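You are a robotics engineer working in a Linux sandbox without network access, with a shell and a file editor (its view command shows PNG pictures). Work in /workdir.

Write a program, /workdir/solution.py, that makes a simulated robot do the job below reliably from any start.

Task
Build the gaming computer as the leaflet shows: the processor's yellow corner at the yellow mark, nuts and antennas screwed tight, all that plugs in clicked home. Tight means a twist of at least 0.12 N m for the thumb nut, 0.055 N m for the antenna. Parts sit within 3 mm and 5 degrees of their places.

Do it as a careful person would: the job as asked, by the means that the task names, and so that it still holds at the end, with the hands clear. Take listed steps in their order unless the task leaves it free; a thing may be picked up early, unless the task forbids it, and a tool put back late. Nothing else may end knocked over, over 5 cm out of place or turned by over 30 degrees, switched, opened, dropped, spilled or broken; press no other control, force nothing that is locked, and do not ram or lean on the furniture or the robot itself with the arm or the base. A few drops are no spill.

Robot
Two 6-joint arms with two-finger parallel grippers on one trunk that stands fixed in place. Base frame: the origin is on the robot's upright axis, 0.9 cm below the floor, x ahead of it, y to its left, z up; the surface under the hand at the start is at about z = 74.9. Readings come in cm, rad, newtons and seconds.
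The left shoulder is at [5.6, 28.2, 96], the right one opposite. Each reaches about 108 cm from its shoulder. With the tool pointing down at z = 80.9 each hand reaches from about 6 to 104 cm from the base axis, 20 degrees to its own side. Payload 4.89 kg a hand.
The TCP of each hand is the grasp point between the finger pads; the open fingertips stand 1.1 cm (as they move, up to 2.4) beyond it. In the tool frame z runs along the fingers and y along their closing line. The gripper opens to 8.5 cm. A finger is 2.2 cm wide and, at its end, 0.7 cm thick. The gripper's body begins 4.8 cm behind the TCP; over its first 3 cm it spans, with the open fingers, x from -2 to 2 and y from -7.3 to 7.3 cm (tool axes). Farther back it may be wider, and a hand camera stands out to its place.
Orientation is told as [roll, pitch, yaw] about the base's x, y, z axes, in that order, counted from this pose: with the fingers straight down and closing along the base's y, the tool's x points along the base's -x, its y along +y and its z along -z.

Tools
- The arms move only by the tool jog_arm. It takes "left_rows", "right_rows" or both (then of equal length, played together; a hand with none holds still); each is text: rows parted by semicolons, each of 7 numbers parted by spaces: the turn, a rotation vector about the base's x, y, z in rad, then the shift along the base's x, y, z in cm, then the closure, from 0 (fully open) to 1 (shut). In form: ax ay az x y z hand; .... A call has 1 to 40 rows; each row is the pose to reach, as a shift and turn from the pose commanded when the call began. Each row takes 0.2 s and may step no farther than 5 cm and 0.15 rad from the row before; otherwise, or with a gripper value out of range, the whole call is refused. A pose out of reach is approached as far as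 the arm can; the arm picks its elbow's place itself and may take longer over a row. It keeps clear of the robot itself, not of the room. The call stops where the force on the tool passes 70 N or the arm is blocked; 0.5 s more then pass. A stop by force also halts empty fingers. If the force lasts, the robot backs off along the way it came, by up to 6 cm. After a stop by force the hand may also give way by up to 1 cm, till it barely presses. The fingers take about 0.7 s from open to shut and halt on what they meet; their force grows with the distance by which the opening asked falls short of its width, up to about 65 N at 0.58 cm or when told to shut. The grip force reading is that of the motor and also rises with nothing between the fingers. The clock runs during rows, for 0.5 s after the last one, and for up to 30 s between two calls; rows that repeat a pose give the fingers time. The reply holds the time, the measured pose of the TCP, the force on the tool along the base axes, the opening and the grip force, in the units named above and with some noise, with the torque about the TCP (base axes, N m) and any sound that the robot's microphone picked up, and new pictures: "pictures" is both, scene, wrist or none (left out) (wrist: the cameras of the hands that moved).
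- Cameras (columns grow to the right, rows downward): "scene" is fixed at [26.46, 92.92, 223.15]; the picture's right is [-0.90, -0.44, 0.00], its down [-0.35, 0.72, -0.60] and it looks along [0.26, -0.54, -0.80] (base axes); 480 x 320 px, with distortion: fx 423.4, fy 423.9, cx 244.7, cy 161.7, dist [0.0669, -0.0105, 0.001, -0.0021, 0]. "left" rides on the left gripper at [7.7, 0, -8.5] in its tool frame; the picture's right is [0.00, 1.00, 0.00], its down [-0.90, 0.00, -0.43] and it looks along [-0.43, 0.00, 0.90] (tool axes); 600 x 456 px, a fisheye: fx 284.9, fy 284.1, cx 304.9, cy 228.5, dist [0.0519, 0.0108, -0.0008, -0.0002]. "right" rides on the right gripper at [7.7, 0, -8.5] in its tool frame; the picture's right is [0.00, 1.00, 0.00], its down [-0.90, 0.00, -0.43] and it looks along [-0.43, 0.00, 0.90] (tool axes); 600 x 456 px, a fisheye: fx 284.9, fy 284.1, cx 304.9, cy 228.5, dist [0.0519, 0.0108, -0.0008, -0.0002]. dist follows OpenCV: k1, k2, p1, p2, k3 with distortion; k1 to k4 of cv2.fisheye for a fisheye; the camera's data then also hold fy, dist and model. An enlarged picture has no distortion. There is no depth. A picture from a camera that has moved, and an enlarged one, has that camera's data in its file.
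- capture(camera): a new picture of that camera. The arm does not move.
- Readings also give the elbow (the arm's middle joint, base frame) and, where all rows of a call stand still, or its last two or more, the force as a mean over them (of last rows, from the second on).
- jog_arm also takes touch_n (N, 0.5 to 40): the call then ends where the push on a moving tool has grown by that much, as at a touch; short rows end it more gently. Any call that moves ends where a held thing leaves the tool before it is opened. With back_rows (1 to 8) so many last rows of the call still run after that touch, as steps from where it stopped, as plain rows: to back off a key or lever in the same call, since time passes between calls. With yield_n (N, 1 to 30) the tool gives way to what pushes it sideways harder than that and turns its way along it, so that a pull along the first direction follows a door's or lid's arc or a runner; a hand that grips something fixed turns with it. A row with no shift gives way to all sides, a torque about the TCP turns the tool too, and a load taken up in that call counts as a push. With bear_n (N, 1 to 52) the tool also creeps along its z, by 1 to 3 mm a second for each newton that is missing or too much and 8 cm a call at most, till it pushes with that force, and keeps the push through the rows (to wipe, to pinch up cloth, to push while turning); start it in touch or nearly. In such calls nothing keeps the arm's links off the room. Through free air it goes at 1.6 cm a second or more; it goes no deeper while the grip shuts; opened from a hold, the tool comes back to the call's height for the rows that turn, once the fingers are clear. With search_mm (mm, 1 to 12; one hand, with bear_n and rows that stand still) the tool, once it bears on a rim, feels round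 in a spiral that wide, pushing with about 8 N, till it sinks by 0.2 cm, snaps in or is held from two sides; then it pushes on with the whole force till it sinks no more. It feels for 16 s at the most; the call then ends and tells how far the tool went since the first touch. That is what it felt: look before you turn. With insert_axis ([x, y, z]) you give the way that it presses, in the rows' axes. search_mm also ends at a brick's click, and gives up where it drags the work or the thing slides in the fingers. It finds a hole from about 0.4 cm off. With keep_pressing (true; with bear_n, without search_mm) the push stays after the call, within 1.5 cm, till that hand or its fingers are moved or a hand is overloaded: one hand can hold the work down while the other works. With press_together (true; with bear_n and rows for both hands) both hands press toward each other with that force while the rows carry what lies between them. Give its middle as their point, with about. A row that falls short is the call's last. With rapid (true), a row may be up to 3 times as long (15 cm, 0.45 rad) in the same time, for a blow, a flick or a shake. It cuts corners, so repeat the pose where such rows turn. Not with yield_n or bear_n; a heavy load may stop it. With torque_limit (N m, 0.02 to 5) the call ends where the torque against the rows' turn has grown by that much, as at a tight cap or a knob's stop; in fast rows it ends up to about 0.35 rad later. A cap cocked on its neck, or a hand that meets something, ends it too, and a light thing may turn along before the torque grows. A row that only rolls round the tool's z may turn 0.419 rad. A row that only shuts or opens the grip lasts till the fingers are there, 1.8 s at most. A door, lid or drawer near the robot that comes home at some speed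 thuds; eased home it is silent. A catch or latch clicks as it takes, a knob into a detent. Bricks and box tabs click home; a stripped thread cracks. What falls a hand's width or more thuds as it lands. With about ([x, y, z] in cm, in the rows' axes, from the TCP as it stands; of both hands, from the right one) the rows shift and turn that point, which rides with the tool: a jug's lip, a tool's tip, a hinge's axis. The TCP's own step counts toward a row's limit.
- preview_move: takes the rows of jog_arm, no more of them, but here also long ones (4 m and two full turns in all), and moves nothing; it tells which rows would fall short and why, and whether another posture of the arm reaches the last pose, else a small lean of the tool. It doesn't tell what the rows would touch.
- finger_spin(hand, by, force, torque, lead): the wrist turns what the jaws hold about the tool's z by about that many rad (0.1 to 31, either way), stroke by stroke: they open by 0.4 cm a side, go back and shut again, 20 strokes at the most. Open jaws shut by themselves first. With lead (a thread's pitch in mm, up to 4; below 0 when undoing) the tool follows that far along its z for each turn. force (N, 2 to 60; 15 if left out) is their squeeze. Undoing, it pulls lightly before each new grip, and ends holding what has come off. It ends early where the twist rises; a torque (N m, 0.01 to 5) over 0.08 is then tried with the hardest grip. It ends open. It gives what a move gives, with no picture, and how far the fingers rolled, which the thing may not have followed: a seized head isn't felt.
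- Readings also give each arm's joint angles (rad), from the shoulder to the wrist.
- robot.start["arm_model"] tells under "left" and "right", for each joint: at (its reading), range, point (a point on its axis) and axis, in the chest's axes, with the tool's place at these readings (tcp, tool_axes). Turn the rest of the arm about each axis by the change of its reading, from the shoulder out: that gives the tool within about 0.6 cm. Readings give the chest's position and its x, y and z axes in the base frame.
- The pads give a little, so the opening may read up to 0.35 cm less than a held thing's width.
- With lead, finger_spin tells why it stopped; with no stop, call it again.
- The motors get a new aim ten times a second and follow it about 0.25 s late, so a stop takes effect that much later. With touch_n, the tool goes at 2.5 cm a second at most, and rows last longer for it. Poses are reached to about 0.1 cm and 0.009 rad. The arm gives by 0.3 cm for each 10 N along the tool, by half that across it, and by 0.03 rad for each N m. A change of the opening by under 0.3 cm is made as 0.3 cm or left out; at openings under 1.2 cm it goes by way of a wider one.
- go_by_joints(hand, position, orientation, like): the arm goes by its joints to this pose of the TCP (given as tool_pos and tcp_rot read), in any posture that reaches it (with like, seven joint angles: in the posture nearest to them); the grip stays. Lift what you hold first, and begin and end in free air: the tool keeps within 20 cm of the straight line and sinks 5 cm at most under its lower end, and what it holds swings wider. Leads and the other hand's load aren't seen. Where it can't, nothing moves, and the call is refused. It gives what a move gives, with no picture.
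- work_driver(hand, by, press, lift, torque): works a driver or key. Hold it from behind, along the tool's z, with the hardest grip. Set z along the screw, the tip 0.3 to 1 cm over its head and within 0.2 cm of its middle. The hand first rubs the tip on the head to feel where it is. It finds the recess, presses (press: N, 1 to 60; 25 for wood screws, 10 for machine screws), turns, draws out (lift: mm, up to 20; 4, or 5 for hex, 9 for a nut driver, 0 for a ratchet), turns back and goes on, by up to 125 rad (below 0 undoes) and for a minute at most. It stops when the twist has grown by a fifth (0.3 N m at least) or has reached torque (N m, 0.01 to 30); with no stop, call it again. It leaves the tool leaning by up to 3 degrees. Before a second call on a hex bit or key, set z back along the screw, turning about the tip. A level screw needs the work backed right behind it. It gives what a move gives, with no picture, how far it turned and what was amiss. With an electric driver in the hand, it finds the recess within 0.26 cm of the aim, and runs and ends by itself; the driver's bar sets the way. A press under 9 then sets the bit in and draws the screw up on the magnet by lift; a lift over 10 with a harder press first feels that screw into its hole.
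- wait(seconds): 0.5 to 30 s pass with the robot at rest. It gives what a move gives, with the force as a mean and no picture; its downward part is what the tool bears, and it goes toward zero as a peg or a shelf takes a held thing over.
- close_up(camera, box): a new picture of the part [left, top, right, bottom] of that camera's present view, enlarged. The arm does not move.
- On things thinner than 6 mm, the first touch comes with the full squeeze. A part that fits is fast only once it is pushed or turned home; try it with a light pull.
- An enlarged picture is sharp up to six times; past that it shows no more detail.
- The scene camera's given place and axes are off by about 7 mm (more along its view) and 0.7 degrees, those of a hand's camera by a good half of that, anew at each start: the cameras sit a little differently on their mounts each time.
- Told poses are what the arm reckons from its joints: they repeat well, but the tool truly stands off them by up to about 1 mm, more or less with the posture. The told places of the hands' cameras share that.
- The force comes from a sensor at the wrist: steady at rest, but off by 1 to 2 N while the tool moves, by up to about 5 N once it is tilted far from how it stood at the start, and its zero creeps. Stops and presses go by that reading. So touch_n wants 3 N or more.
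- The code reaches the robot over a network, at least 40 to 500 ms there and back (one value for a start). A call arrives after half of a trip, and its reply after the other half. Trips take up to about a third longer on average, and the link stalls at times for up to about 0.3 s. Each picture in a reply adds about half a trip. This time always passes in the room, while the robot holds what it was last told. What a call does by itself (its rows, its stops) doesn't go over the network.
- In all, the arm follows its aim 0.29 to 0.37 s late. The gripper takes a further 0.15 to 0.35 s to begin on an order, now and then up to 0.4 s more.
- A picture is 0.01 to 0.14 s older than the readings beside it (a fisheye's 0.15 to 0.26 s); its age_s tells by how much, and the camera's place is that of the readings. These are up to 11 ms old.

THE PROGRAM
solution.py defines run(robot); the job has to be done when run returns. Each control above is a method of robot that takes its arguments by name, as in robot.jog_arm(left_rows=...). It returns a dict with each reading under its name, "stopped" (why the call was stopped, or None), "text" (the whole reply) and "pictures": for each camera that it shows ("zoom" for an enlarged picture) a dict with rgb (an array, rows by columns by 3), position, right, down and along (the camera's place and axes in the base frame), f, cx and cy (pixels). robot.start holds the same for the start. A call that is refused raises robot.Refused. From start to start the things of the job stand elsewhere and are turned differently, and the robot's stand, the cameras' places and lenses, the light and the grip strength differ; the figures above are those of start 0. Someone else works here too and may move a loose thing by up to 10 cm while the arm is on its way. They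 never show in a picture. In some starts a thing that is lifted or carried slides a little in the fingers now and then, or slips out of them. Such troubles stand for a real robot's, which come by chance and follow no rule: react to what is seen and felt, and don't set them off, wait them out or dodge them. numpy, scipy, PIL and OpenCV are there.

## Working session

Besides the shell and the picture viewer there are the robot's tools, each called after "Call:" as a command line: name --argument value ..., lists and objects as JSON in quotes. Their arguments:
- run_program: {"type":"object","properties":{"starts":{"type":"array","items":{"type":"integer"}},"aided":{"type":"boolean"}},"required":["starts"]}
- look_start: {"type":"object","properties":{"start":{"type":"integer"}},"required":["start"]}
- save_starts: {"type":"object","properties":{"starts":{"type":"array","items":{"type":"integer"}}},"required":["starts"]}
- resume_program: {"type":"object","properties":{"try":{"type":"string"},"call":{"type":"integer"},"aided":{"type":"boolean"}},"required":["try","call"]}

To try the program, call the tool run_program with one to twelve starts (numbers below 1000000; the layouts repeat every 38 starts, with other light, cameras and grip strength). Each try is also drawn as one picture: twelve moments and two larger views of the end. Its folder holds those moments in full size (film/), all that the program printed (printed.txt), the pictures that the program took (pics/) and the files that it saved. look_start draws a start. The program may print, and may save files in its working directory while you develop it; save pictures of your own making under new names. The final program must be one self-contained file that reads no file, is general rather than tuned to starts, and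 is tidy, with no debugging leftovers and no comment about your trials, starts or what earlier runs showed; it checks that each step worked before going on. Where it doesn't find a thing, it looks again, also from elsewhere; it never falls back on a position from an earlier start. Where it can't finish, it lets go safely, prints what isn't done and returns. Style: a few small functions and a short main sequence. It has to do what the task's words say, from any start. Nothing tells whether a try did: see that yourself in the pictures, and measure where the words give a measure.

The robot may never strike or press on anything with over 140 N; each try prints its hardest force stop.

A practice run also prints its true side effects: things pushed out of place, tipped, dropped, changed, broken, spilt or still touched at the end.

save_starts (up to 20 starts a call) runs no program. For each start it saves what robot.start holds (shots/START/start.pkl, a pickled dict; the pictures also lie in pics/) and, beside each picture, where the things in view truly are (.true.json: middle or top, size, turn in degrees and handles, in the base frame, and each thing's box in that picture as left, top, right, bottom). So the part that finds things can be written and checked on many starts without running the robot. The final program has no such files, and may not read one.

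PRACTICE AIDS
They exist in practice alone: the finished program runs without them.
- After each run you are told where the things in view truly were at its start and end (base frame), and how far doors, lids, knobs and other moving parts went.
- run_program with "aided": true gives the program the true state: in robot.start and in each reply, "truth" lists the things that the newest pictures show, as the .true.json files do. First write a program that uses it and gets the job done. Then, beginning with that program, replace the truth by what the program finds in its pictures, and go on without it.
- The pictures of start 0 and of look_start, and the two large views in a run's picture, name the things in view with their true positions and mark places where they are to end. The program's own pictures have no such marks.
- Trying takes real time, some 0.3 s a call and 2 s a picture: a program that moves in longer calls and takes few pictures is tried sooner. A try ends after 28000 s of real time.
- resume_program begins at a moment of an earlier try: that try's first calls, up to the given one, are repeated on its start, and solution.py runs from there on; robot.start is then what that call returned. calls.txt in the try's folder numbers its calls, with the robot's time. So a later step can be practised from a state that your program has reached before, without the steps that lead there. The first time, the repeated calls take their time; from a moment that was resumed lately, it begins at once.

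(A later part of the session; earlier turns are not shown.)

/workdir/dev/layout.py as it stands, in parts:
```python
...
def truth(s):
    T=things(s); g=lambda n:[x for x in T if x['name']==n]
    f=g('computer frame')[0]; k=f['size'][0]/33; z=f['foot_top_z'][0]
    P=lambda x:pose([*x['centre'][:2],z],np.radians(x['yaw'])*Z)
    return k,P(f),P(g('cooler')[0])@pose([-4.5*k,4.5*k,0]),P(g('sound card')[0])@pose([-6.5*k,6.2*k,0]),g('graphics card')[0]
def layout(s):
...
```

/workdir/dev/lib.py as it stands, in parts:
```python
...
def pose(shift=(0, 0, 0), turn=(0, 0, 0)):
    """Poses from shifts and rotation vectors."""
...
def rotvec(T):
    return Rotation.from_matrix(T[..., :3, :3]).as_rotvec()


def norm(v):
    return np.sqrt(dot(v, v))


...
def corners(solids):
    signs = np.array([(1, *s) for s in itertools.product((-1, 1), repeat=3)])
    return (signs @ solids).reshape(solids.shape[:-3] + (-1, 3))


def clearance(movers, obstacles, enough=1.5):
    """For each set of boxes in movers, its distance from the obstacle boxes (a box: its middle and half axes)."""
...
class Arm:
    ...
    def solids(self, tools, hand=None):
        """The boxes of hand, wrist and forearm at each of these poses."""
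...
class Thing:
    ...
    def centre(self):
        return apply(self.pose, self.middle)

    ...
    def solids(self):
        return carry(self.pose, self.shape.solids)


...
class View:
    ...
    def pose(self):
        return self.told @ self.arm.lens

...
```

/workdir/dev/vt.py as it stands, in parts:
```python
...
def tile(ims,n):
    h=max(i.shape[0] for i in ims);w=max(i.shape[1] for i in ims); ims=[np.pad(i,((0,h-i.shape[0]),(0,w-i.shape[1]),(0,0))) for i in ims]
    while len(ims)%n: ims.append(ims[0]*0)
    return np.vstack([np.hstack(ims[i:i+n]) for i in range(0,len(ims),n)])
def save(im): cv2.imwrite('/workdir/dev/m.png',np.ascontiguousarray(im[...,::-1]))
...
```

```bash
cd /workdir && cat dev/build.py dev/layout.py dev/vt.py dev/mont.py dev/ds.py
```

```text
import sys,glob
extra=sys.argv[1:]
src=''.join(open(f).read() for f in sorted(glob.glob('/workdir/src/*.py')))
open('/workdir/dev/lib.py','w').write(src)
open('/workdir/solution.py','w').write(src.rstrip()+'\n'+''.join('\n\n'+open(f).read() for f in extra))
import sys,os,pickle,types
sys.path.insert(0,'/workdir/dev'); os.chdir('/workdir')
from lib import *
from tab2 import things
np.set_printoptions(precision=2,suppress=True,linewidth=200)
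def truth(s):
    T=things(s); g=lambda n:[x for x in T if x['name']==n]
    f=g('computer frame')[0]; k=f['size'][0]/33; z=f['foot_top_z'][0]
    P=lambda x:pose([*x['centre'][:2],z],np.radians(x['yaw'])*Z)
    return k,P(f),P(g('cooler')[0])@pose([-4.5*k,4.5*k,0]),P(g('sound card')[0])@pose([-6.5*k,6.2*k,0]),g('graphics card')[0]
def layout(s):
    k,F,L,R,gc=truth(s); z=F[2,3]
    frame=Thing('frame',FRAME,k,F); trays=dict(left=Thing('l',LEFT_TRAY,k,L),right=Thing('r',RIGHT_TRAY,k,R))
    parts=[Part(n,kd,trays[t],a,b) for n,kd,t,a,b in STEPS]
    g=parts[11]; t=np.radians(gc['tilt'])
    if t>1: t=np.pi/2
    g.pose=pose([*gc['centre'][:2],z+1.15*k if t>1 else gc['centre'][2]],np.radians(gc['yaw'])*Z)@pose(turn=t*X)@pose(-g.middle)
    r=types.SimpleNamespace(start=pickle.load(open(f'shots/{s}/start.pkl','rb')))
    return k,frame,trays,parts,[Arm(r,x) for x in('left','right')]
if __name__=='__main__':
  import time
  for s in map(int,sys.argv[1:]):
    k,frame,trays,parts,arms=layout(s); out=[]; t0=time.time()
    for p in parts:
        obs=np.concatenate([box(40,200,-99,99,0,frame.pose[2,3])[None]]+[t.solids for t in [frame,*trays.values(),*parts] if t is not p])
        G=grips_of(p); M=G[G.mounts]; seat=frame.pose@p.seat
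        a=[grip_costs(A,M,p.pose@p.turns,obs,3) for A in arms]; b=[grip_costs(A,M,pose(.25*Z)@seat@p.turns,obs,3) for A in arms]
        c=np.array([x.min(0)+y.min(0) for x,y in zip(a,b)]); i,j=np.unravel_index(c.argmin(),c.shape)
        if np.isfinite(c.min()): 
            t='%s%d'%('LR'[i],round(np.degrees(np.arccos(-M.tool[j,2,2]))))
            if p.kind.torque: t+='/%.0f'%max(A.spare(pose(seat[:3,3]+Z*(5.5 if p.kind is NUT else 8.5))@DOWN) for A in arms)
        else:
            t='**'+('s' if min(grip_costs(A,G,p.pose@p.turns,obs,3).min() for A in arms)==np.inf else '')+('d' if np.min(b)==np.inf else '')
        out.append(p.name.split()[-1][:3]+':'+t); p.pose=seat
    print(s,' '.join(out),flush=True)
from layout import *
import time
def pin(p,f=260,size=600):
    u,v=np.meshgrid(np.arange(size)-size/2,np.arange(size*.8)-size*.45); x,y=u/f,v/f; r=np.hypot(x,y)+1e-9; t=np.arctan(r); k=p['dist']; td=t*(1+k[0]*t**2+k[1]*t**4+k[2]*t**6+k[3]*t**8)
    return dict(p,rgb=cv2.remap(p['rgb'],(p['cx']+p['f']*td*x/r).astype('f'),(p['cy']+p['fy']*td*y/r).astype('f'),2),f=f,cx=size/2,cy=size*.45)
def draw(view,items,up=1.,blockers=None):
    im=cv2.resize((255*(view.rgb/255.)**.8).astype(np.uint8),None,fx=up,fy=up,interpolation=2)
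    for shape,T,*c in items:
        P=inv(view.pose)@T; px,tn,*_=edge_rows(view,shape,view.blockers if blockers is None else blockers,P,[P])
        for p,t in zip(px,tn): cv2.line(im,tuple(np.rint(((p+.5)*up-.5-t*1.5)*16).astype(int).tolist()),tuple(np.rint(((p+.5)*up-.5+t*1.5)*16).astype(int).tolist()),c[0] if c else (255,0,255),1,8,4)
    return im
def tile(ims,n):
    h=max(i.shape[0] for i in ims);w=max(i.shape[1] for i in ims); ims=[np.pad(i,((0,h-i.shape[0]),(0,w-i.shape[1]),(0,0))) for i in ims]
    while len(ims)%n: ims.append(ims[0]*0)
    return np.vstack([np.hstack(ims[i:i+n]) for i in range(0,len(ims),n)])
def save(im): cv2.imwrite('/workdir/dev/m.png',np.ascontiguousarray(im[...,::-1]))
def grid(xs,ys,z,yaws):
    g=np.array(np.meshgrid(xs,ys,[z],yaws)).reshape(4,-1).T; return pose(g[:,:3],g[:,3:]*Z)
def err(T,R,k):
    s=norm(T[:3,0]); return '%s %.1f %.3f'%((T-R)[:3,3].round(1),np.degrees(rotvec(T@scaling(1/s)@inv(R))[2]),s-k)
if __name__=='__main__':
  ims=[]
  for s in map(int,sys.argv[1:]):
    k,frame,trays,parts,arms=layout(s); st=arms[0].robot.start; t0=time.time()
    B=np.concatenate([a.solids(a.tool[None])[0] for a in arms]); V=[View(pin(st['pictures'][a.side]),a,B) for a in arms]
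    P,sc=search(V,FRAME,grid(np.arange(62,100,3),np.arange(-30,40,3),74,np.arange(0,6.28,.2)),[1.2,1.2,.6,0,0,.08,.03])
    out=[f'{s} F {err(P[0],frame.pose,k)} {sc[0]:.2f}']; it=[(FRAME,P[0])]
    for side,sg in(('left',1),('right',-1)):
        S=joined(dict(left=LEFT_TRAY,right=RIGHT_TRAY)[side],*(kd.shape.moved(pose(a)) for n,kd,t,a,b in STEPS if t==side and kd is not GRAPHICS_CARD))
        Q,sc=search(V[:1] if sg>0 else V[1:],S,grid(np.arange(62,100,2.5),P[0][1,3]+sg*np.arange(12,48,2.5),P[0][2,3],-1.57+np.arange(-.6,.61,.15))@scaling(norm(P[0][:3,0])),[1,1,.3,0,0,.06,0])
        out.append(f'| {err(Q[0],trays[side].pose,k)} {sc[0]:.2f}'); it.append((S,Q[0]))
    print(*out,'%.1fs'%(time.time()-t0),flush=True)
    ims+=[draw(v,it) for v in V]
  save(tile(ims[:6],3))
import sys,pickle,glob,cv2,numpy as np
def mont(fs,n,s,out='dev/m.png'):
    ims=[]
    for f in fs:
        i=pickle.load(open(f,'rb'))['rgb'] if f.endswith('pkl') else cv2.imread(f)[...,::-1]
        k=s/max(i.shape[:2]); i=cv2.resize(i,None,fx=k,fy=k,interpolation=3); i=np.pad(i,((0,max(0,s-i.shape[0])),(0,max(0,s-i.shape[1])),(0,0)))[:s,:s].copy()
        cv2.putText(i,f.split('/')[-1][:-4],(3,14),0,.5,(255,255,0),1); ims.append(i)
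    while len(ims)%n: ims.append(ims[0]*0)
    cv2.imwrite(out,np.vstack([np.hstack(ims[i:i+n]) for i in range(0,len(ims),n)])[...,::-1])
if __name__=='__main__': mont(sys.argv[3:],int(sys.argv[1]),int(sys.argv[2]))
import sys,glob,pickle,numpy as np,cv2,os
sys.path.insert(0,'/workdir/dev')
from ba import *
def load(pats,he):
    out=[]
    for p in pats:
        for f in sorted(glob.glob(p)):
            z=pickle.load(open(f,'rb')); z['name']=f; z['T']=Tof(z)@ex(he[z['side']]); out.append(z)
    return out
def pr(z,X):
    c=(X-z['T'][:3,3])@z['T'][:3,:3]; return np.stack([z['cx']+z['f']*c[...,0]/c[...,2],z['cy']+z['f']*c[...,1]/c[...,2]],-1)
def pose(x,y,z,yaw): return ex(np.array([x,y,z,0,0,np.radians(yaw)]))
def ortho(Z,P,k,lim,h,S,axes=(0,1,2),med=True):
    a=np.arange(lim[0],lim[1],1/S); b=np.arange(lim[3],lim[2],-1/S); A,B=np.meshgrid(a,b); X=np.zeros(A.shape+(3,))
    X[...,axes[0]]=A;X[...,axes[1]]=B;X[...,axes[2]]=h; X=(X*k)@P[:3,:3].T+P[:3,3]; L=[]
    for z in Z:
        uv=pr(z,X).astype('f'); L.append(cv2.remap(z['rgb'].astype('f'),uv[...,0],uv[...,1],1,borderValue=(np.nan,)*3).astype(np.float16))
    import warnings; warnings.simplefilter('ignore')
    im=np.vstack([np.nan_to_num((np.nanmedian if med else np.nanmean)([l[i:i+40] for l in L],0)).clip(0,255).astype(np.uint8) for i in range(0,len(L[0]),40)])
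    for t in range(int(np.ceil(lim[0])),int(lim[1])+1):
        x=int(round((t-lim[0])*S)); cv2.putText(im,str(t),(x-6,12),0,.4,(255,0,255),1)
        for u in range(int(np.ceil(lim[2])),int(lim[3])+1): cv2.circle(im,(x,int(round((lim[3]-u)*S))),1,(255,0,255),-1)
    for u in range(int(np.ceil(lim[2])),int(lim[3])+1): cv2.putText(im,str(u),(0,int((lim[3]-u)*S)+4),0,.4,(255,0,255),1)
    return im
def save(im,n='dev/m.png'): cv2.imwrite(n,np.ascontiguousarray(im[...,::-1]))
def load0(pats):
    PP=pickle.load(open('dev/poses0.pk','rb')); Z=load(pats,{'left':np.zeros(6),'right':np.zeros(6)})
    for z in Z: z['T']=PP[z['name']][0]
    return Z
```

```bash
cd /workdir; cat dev/x_survey.py dev/tab2.py; ls runs/010_start0 runs/009_start0 | head -80; ls shots/0 shots/0/pics
```

```text
import pickle
def run(robot):
    arms=[Arm(robot,s) for s in('left','right')]; out=[]
    for a in arms:
        a.jog(a.path([a.posture(a.aim),a.posture(pose([76,3+27*a.sign,121],-0.15*Y)@DOWN)]))
        r=a.jog([a.aim]); print(r['stopped'],a.tool[:3,3])
    for a in arms:
        z=robot.close_up(camera=a.side,box=[60,0,550,400])['pictures']['zoom']; out.append((z,a.tool))
    pickle.dump((dict(robot.start),out),open('survey.pkl','wb'))
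    a=arms[1]
    for pitch in (0,.6):
      for sp in (0,-.4,-.7):
        q=np.array([0,80.9-sp,0,pitch,0,0]); T=a.tool_at(q)
        r=robot.preview_move(right_rows=' '.join('%.4f'%v for v in [*rotvec(T@inv(a.aim)),*(T-a.aim)[:3,3],0])); print(pitch,sp,r['text'][:200])
import json,sys,glob,numpy as np
def things(s):
    seen={}
    for c in ('scene','left','right'):
        for x in json.load(open(f'shots/{s}/pics/000_{c}.true.json'))['things']:
            seen[(x['name'],tuple(x['centre']))]=x
    return list(seen.values())
if __name__=='__main__':
  for s in sys.argv[1:]:
    T=things(s); g=lambda n:[x for x in T if n in x['name']]
    f=g('frame')[0]; gc=g('graphics'); c=[x for x in T if x['name']=='cooler']; m=g('memory'); p=g('processor')
    print(s,'F',f['centre'],f['yaw'],f['size'][0],'|G',[(x['centre'],x['yaw'],x['tilt']) for x in gc],'|C',[(x['centre'][:2],x['yaw']) for x in c],'P',[x['yaw'] for x in p],'|M',[(x['centre'][:2],x['yaw']) for x in m][:1],[x['name'] for x in g('drive')],[(x['name'],x['tilt']) for x in T if x['tilt'] and 'graph' not in x['name']],len(T))
runs/009_start0:
ant_027.hand
ant_027.pkl
ant_028.hand
ant_028.pkl
ant_029.hand
ant_029.pkl
ant_own_026.pkl
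ant_pre_025.pkl
calls.txt
cooler_007.hand
cooler_007.pkl
cooler_008.hand
cooler_008.pkl
cooler_009.hand
cooler_009.pkl
cooler_own_006.pkl
cooler_pre_005.pkl
cpu_002.hand
cpu_002.pkl
cpu_003.hand
cpu_003.pkl
cpu_004.hand
cpu_004.pkl
cpu_own_001.pkl
cpu_pre_000.pkl
drv_052.hand
drv_052.pkl
drv_053.hand
drv_053.pkl
drv_054.hand
drv_054.pkl
drv_own_051.pkl
drv_pre_050.pkl
fan_012.hand
fan_012.pkl
fan_013.hand
fan_013.pkl
fan_014.hand
fan_014.pkl
fan_own_011.pkl
fan_pre_010.pkl
film.png
gpu_057.hand
gpu_057.pkl
gpu_058.hand
gpu_058.pkl
gpu_059.hand
gpu_059.pkl
gpu_own_056.pkl
gpu_pre_055.pkl
hs_017.hand
hs_017.pkl
hs_018.hand
hs_018.pkl
hs_019.hand
hs_019.pkl
hs_own_016.pkl
hs_pre_015.pkl
mem_032.hand
mem_032.pkl
mem_033.hand
mem_033.pkl
mem_034.hand
mem_034.pkl
mem_own_031.pkl
mem_pre_030.pkl
nut_022.hand
nut_022.pkl
nut_023.hand
nut_023.pkl
nut_024.hand
nut_024.pkl
nut_own_021.pkl
nut_pre_020.pkl
plug_047.hand
plug_047.pkl
plug_048.hand
plug_048.pkl
plug_049.hand
shots/0:
pics
start.pkl

shots/0/pics:
000_left.json
000_left.png
000_left.true.json
000_right.json
000_right.png
000_right.true.json
000_scene.json
000_scene.png
000_scene.true.json
```

View /workdir/start0/pics/000_scene.png

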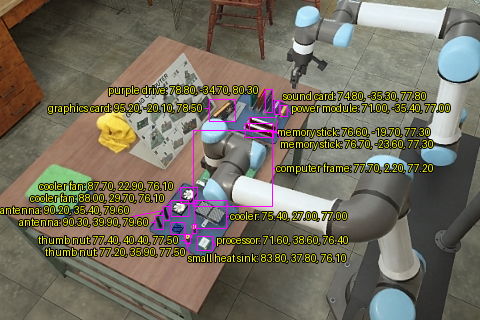

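View /workdir/dev/leaf.png

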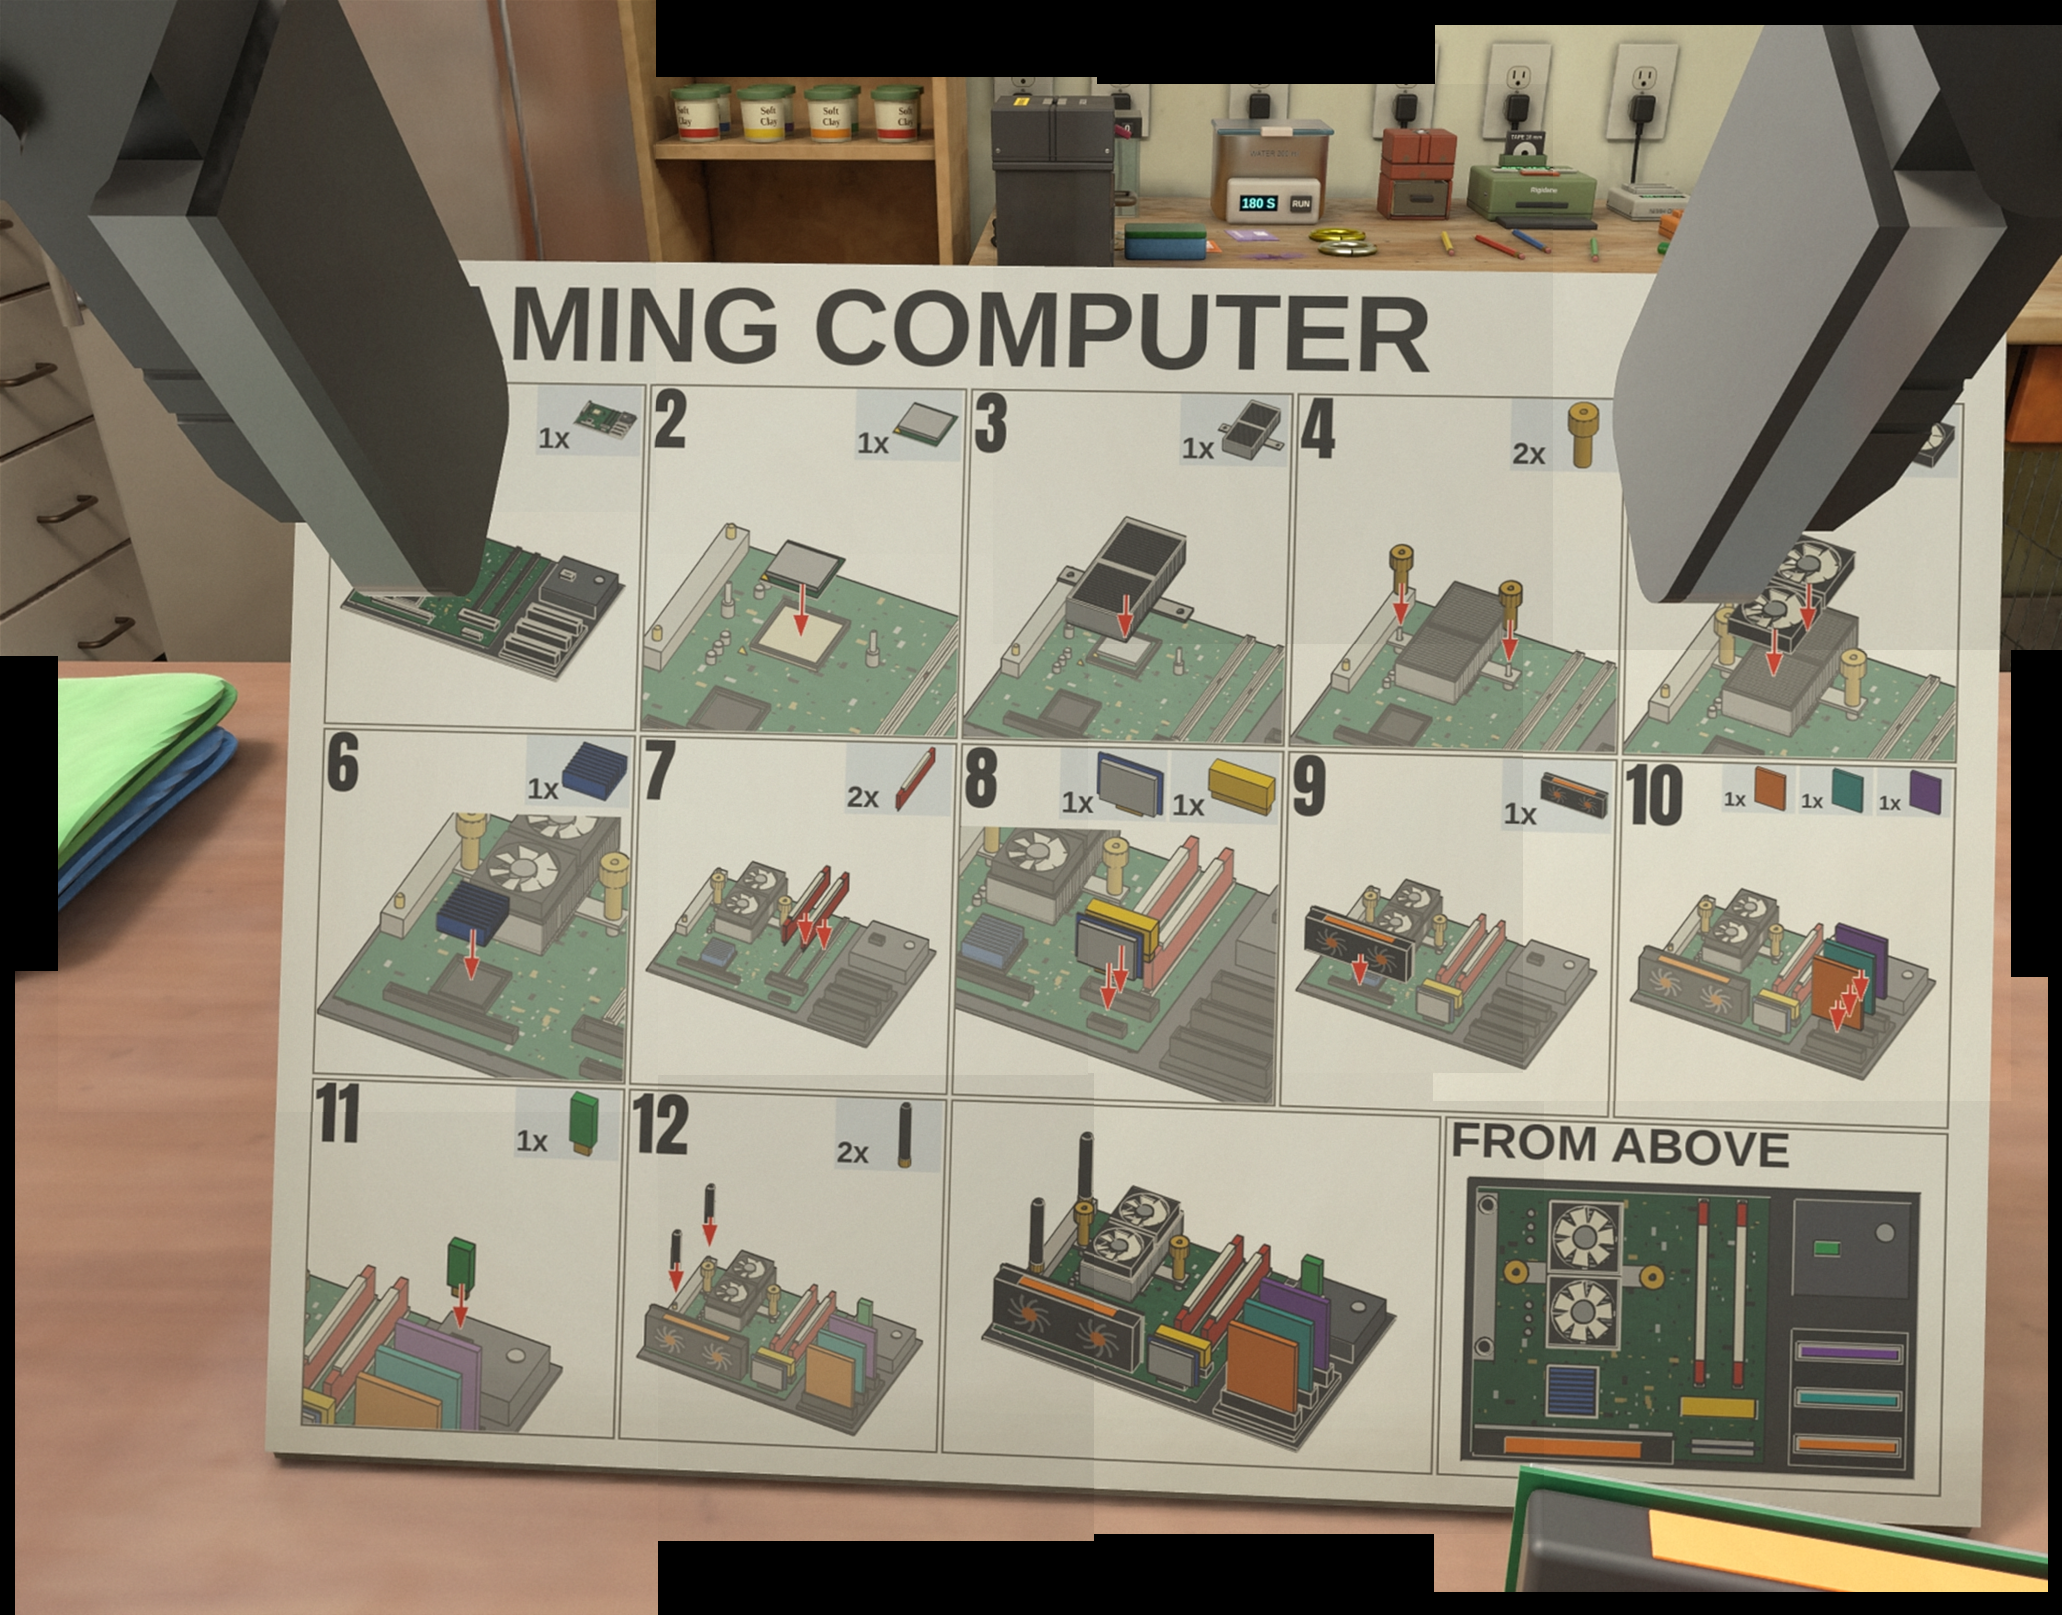

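```bash
cd /workdir && cat > dev/card.py <<'E'
from layout import *
ims=[]
for s in range(26):
    k,frame,trays,parts,arms=layout(s); g=parts[11]; A=arms[1]; gc=truth(s)[4]
    d=g.centre-A.base; r=norm(d[:2]); ang=np.degrees(np.arctan2(g.pose[1,0],g.pose[0,0])-np.arctan2(d[1],d[0])); ang=(ang+90)%180-90
    print(s,g.centre.round(1),'tilt',gc['tilt'],'r %.1f ang %.0f'%(r,ang),'gap tray %.1f'%clearance(g.solids[None],trays['right'].solids,30)[0],'frame %.1f'%clearance(g.solids[None],frame.solids,30)[0], 'F',frame.pose[:3,3].round(0),np.degrees(rotvec(frame.pose)[2]).round())
    im=np.full((260,420,3),255,np.uint8); P=lambda p:np.c_[210-3*p[:,1],260-3*(p[:,0]-45)].astype(np.int32)
    for t in [frame,*trays.values(),*parts]:
        for so in t.solids: cv2.polylines(im,[cv2.convexHull(P(corners(so[None])))],True,(255,0,0) if t is g else (90,90,90))
    for a in arms:
        for R in(92,107): cv2.circle(im,tuple(P(a.base[None])[0].tolist()),3*R,(0,160,255))
    cv2.putText(im,str(s),(3,15),0,.5,(0,0,0)); ims.append(im)
from vt import tile,save
save(tile(ims,5))
E
python dev/card.py
```

```text
0 [ 95.2 -20.1  78.5] tilt 7 r 91.8 ang 62 gap tray -0.4 frame 7.4 F [78.  2. 75.] -90.0
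1 [101.8 -25.6  75.5] tilt 84 r 97.2 ang 88 gap tray -1.3 frame 7.7 F [84.  3. 74.] -77.0
2 [ 87.1 -47.6  77.3] tilt 0 r 81.3 ang 86 gap tray -0.8 frame 10.0 F [ 78. -15.  74.] 63.0
3 [ 96.4 -30.9  74.6] tilt 90 r 91.1 ang 87 gap tray 0.8 frame 16.2 F [78.  1. 74.] 6.0
4 [107.9 -30.7  74.5] tilt 90 r 102.5 ang 74 gap tray 1.1 frame 19.5 F [81.  4. 73.] 5.0
5 [ 93.8 -22.6  76.9] tilt 0 r 89.9 ang 79 gap tray -0.8 frame 7.3 F [82.  3. 73.] 177.0
6 [106.8  -7.6  74.6] tilt 75 r 106.5 ang 84 gap tray -0.9 frame 12.0 F [88. 16. 74.] -155.0
7 [101.7 -12.1  74.4] tilt 90 r 100.3 ang 80 gap tray 1.2 frame 17.4 F [75. 20. 73.] 134.0
8 [ 92.4 -37.3  75.4] tilt 90 r 86.5 ang 81 gap tray 1.4 frame 21.5 F [77. -2. 74.] -152.0
9 [ 97.8 -29.7  77.4] tilt 6 r 92.6 ang 62 gap tray -0.1 frame 9.3 F [83. -2. 74.] -3.0
10 [105.9 -23.1  76.2] tilt 90 r 101.7 ang 87 gap tray 3.1 frame 10.6 F [77.  6. 75.] -74.0
11 [ 96.6 -29.4  74.7] tilt 90 r 91.5 ang 87 gap tray 1.9 frame 9.9 F [78. -3. 74.] 3.0
12 [106.6 -19.7  75.8] tilt 91 r 103.0 ang 4 gap tray -1.4 frame 17.8 F [83.  6. 75.] 23.0
13 [100.5 -45.3  75.7] tilt 90 r 94.6 ang 84 gap tray 3.8 frame 11.0 F [ 83. -12.  75.] -82.0
14 [101.4  -0.4  74.6] tilt 90 r 104.1 ang 82 gap tray 0.8 frame 10.5 F [79. 25. 74.] 0.0
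15 [102.2 -24.6  74.3] tilt 90 r 97.8 ang 86 gap tray 1.5 frame 7.9 F [83.  4. 73.] -84.0
16 [ 95.4 -36.5  75.6] tilt 90 r 89.6 ang 76 gap tray -0.1 frame 13.3 F [82.  2. 74.] -88.0
17 [108.5 -27.9  74.4] tilt 90 r 103.5 ang 76 gap tray 0.4 frame 25.2 F [82.  7. 73.] -158.0
18 [ 96.9 -30.   77.7] tilt 0 r 91.7 ang 84 gap tray -0.9 frame 14.9 F [84.  1. 74.] -141.0
19 [104.7 -20.   75.3] tilt 90 r 101.1 ang 74 gap tray 1.1 frame 19.3 F [82. 10. 74.] 24.0
20 [ 94.7 -35.   75.9] tilt 90 r 89.0 ang 65 gap tray 0.1 frame 17.0 F [78. -4. 75.] 17.0
21 [ 97.2 -37.9  75.7] tilt 90 r 91.3 ang -87 gap tray 2.5 frame 6.1 F [89. -8. 75.] 71.0
22 [104.8 -11.7  75.8] tilt 90 r 103.3 ang -66 gap tray 1.1 frame 8.5 F [77.  9. 75.] -70.0
23 [103.  -17.9  76. ] tilt 90 r 99.9 ang -81 gap tray 0.5 frame 9.3 F [78.  2. 75.] 90.0
24 [ 88.5 -49.3  74.4] tilt 76 r 82.8 ang 83 gap tray -0.9 frame 13.8 F [81. -9. 73.] 76.0
25 [ 86.6 -53.9  77.6] tilt 6 r 81.5 ang -77 gap tray -0.4 frame 10.7 F [ 82. -16.  74.] 77.0
```

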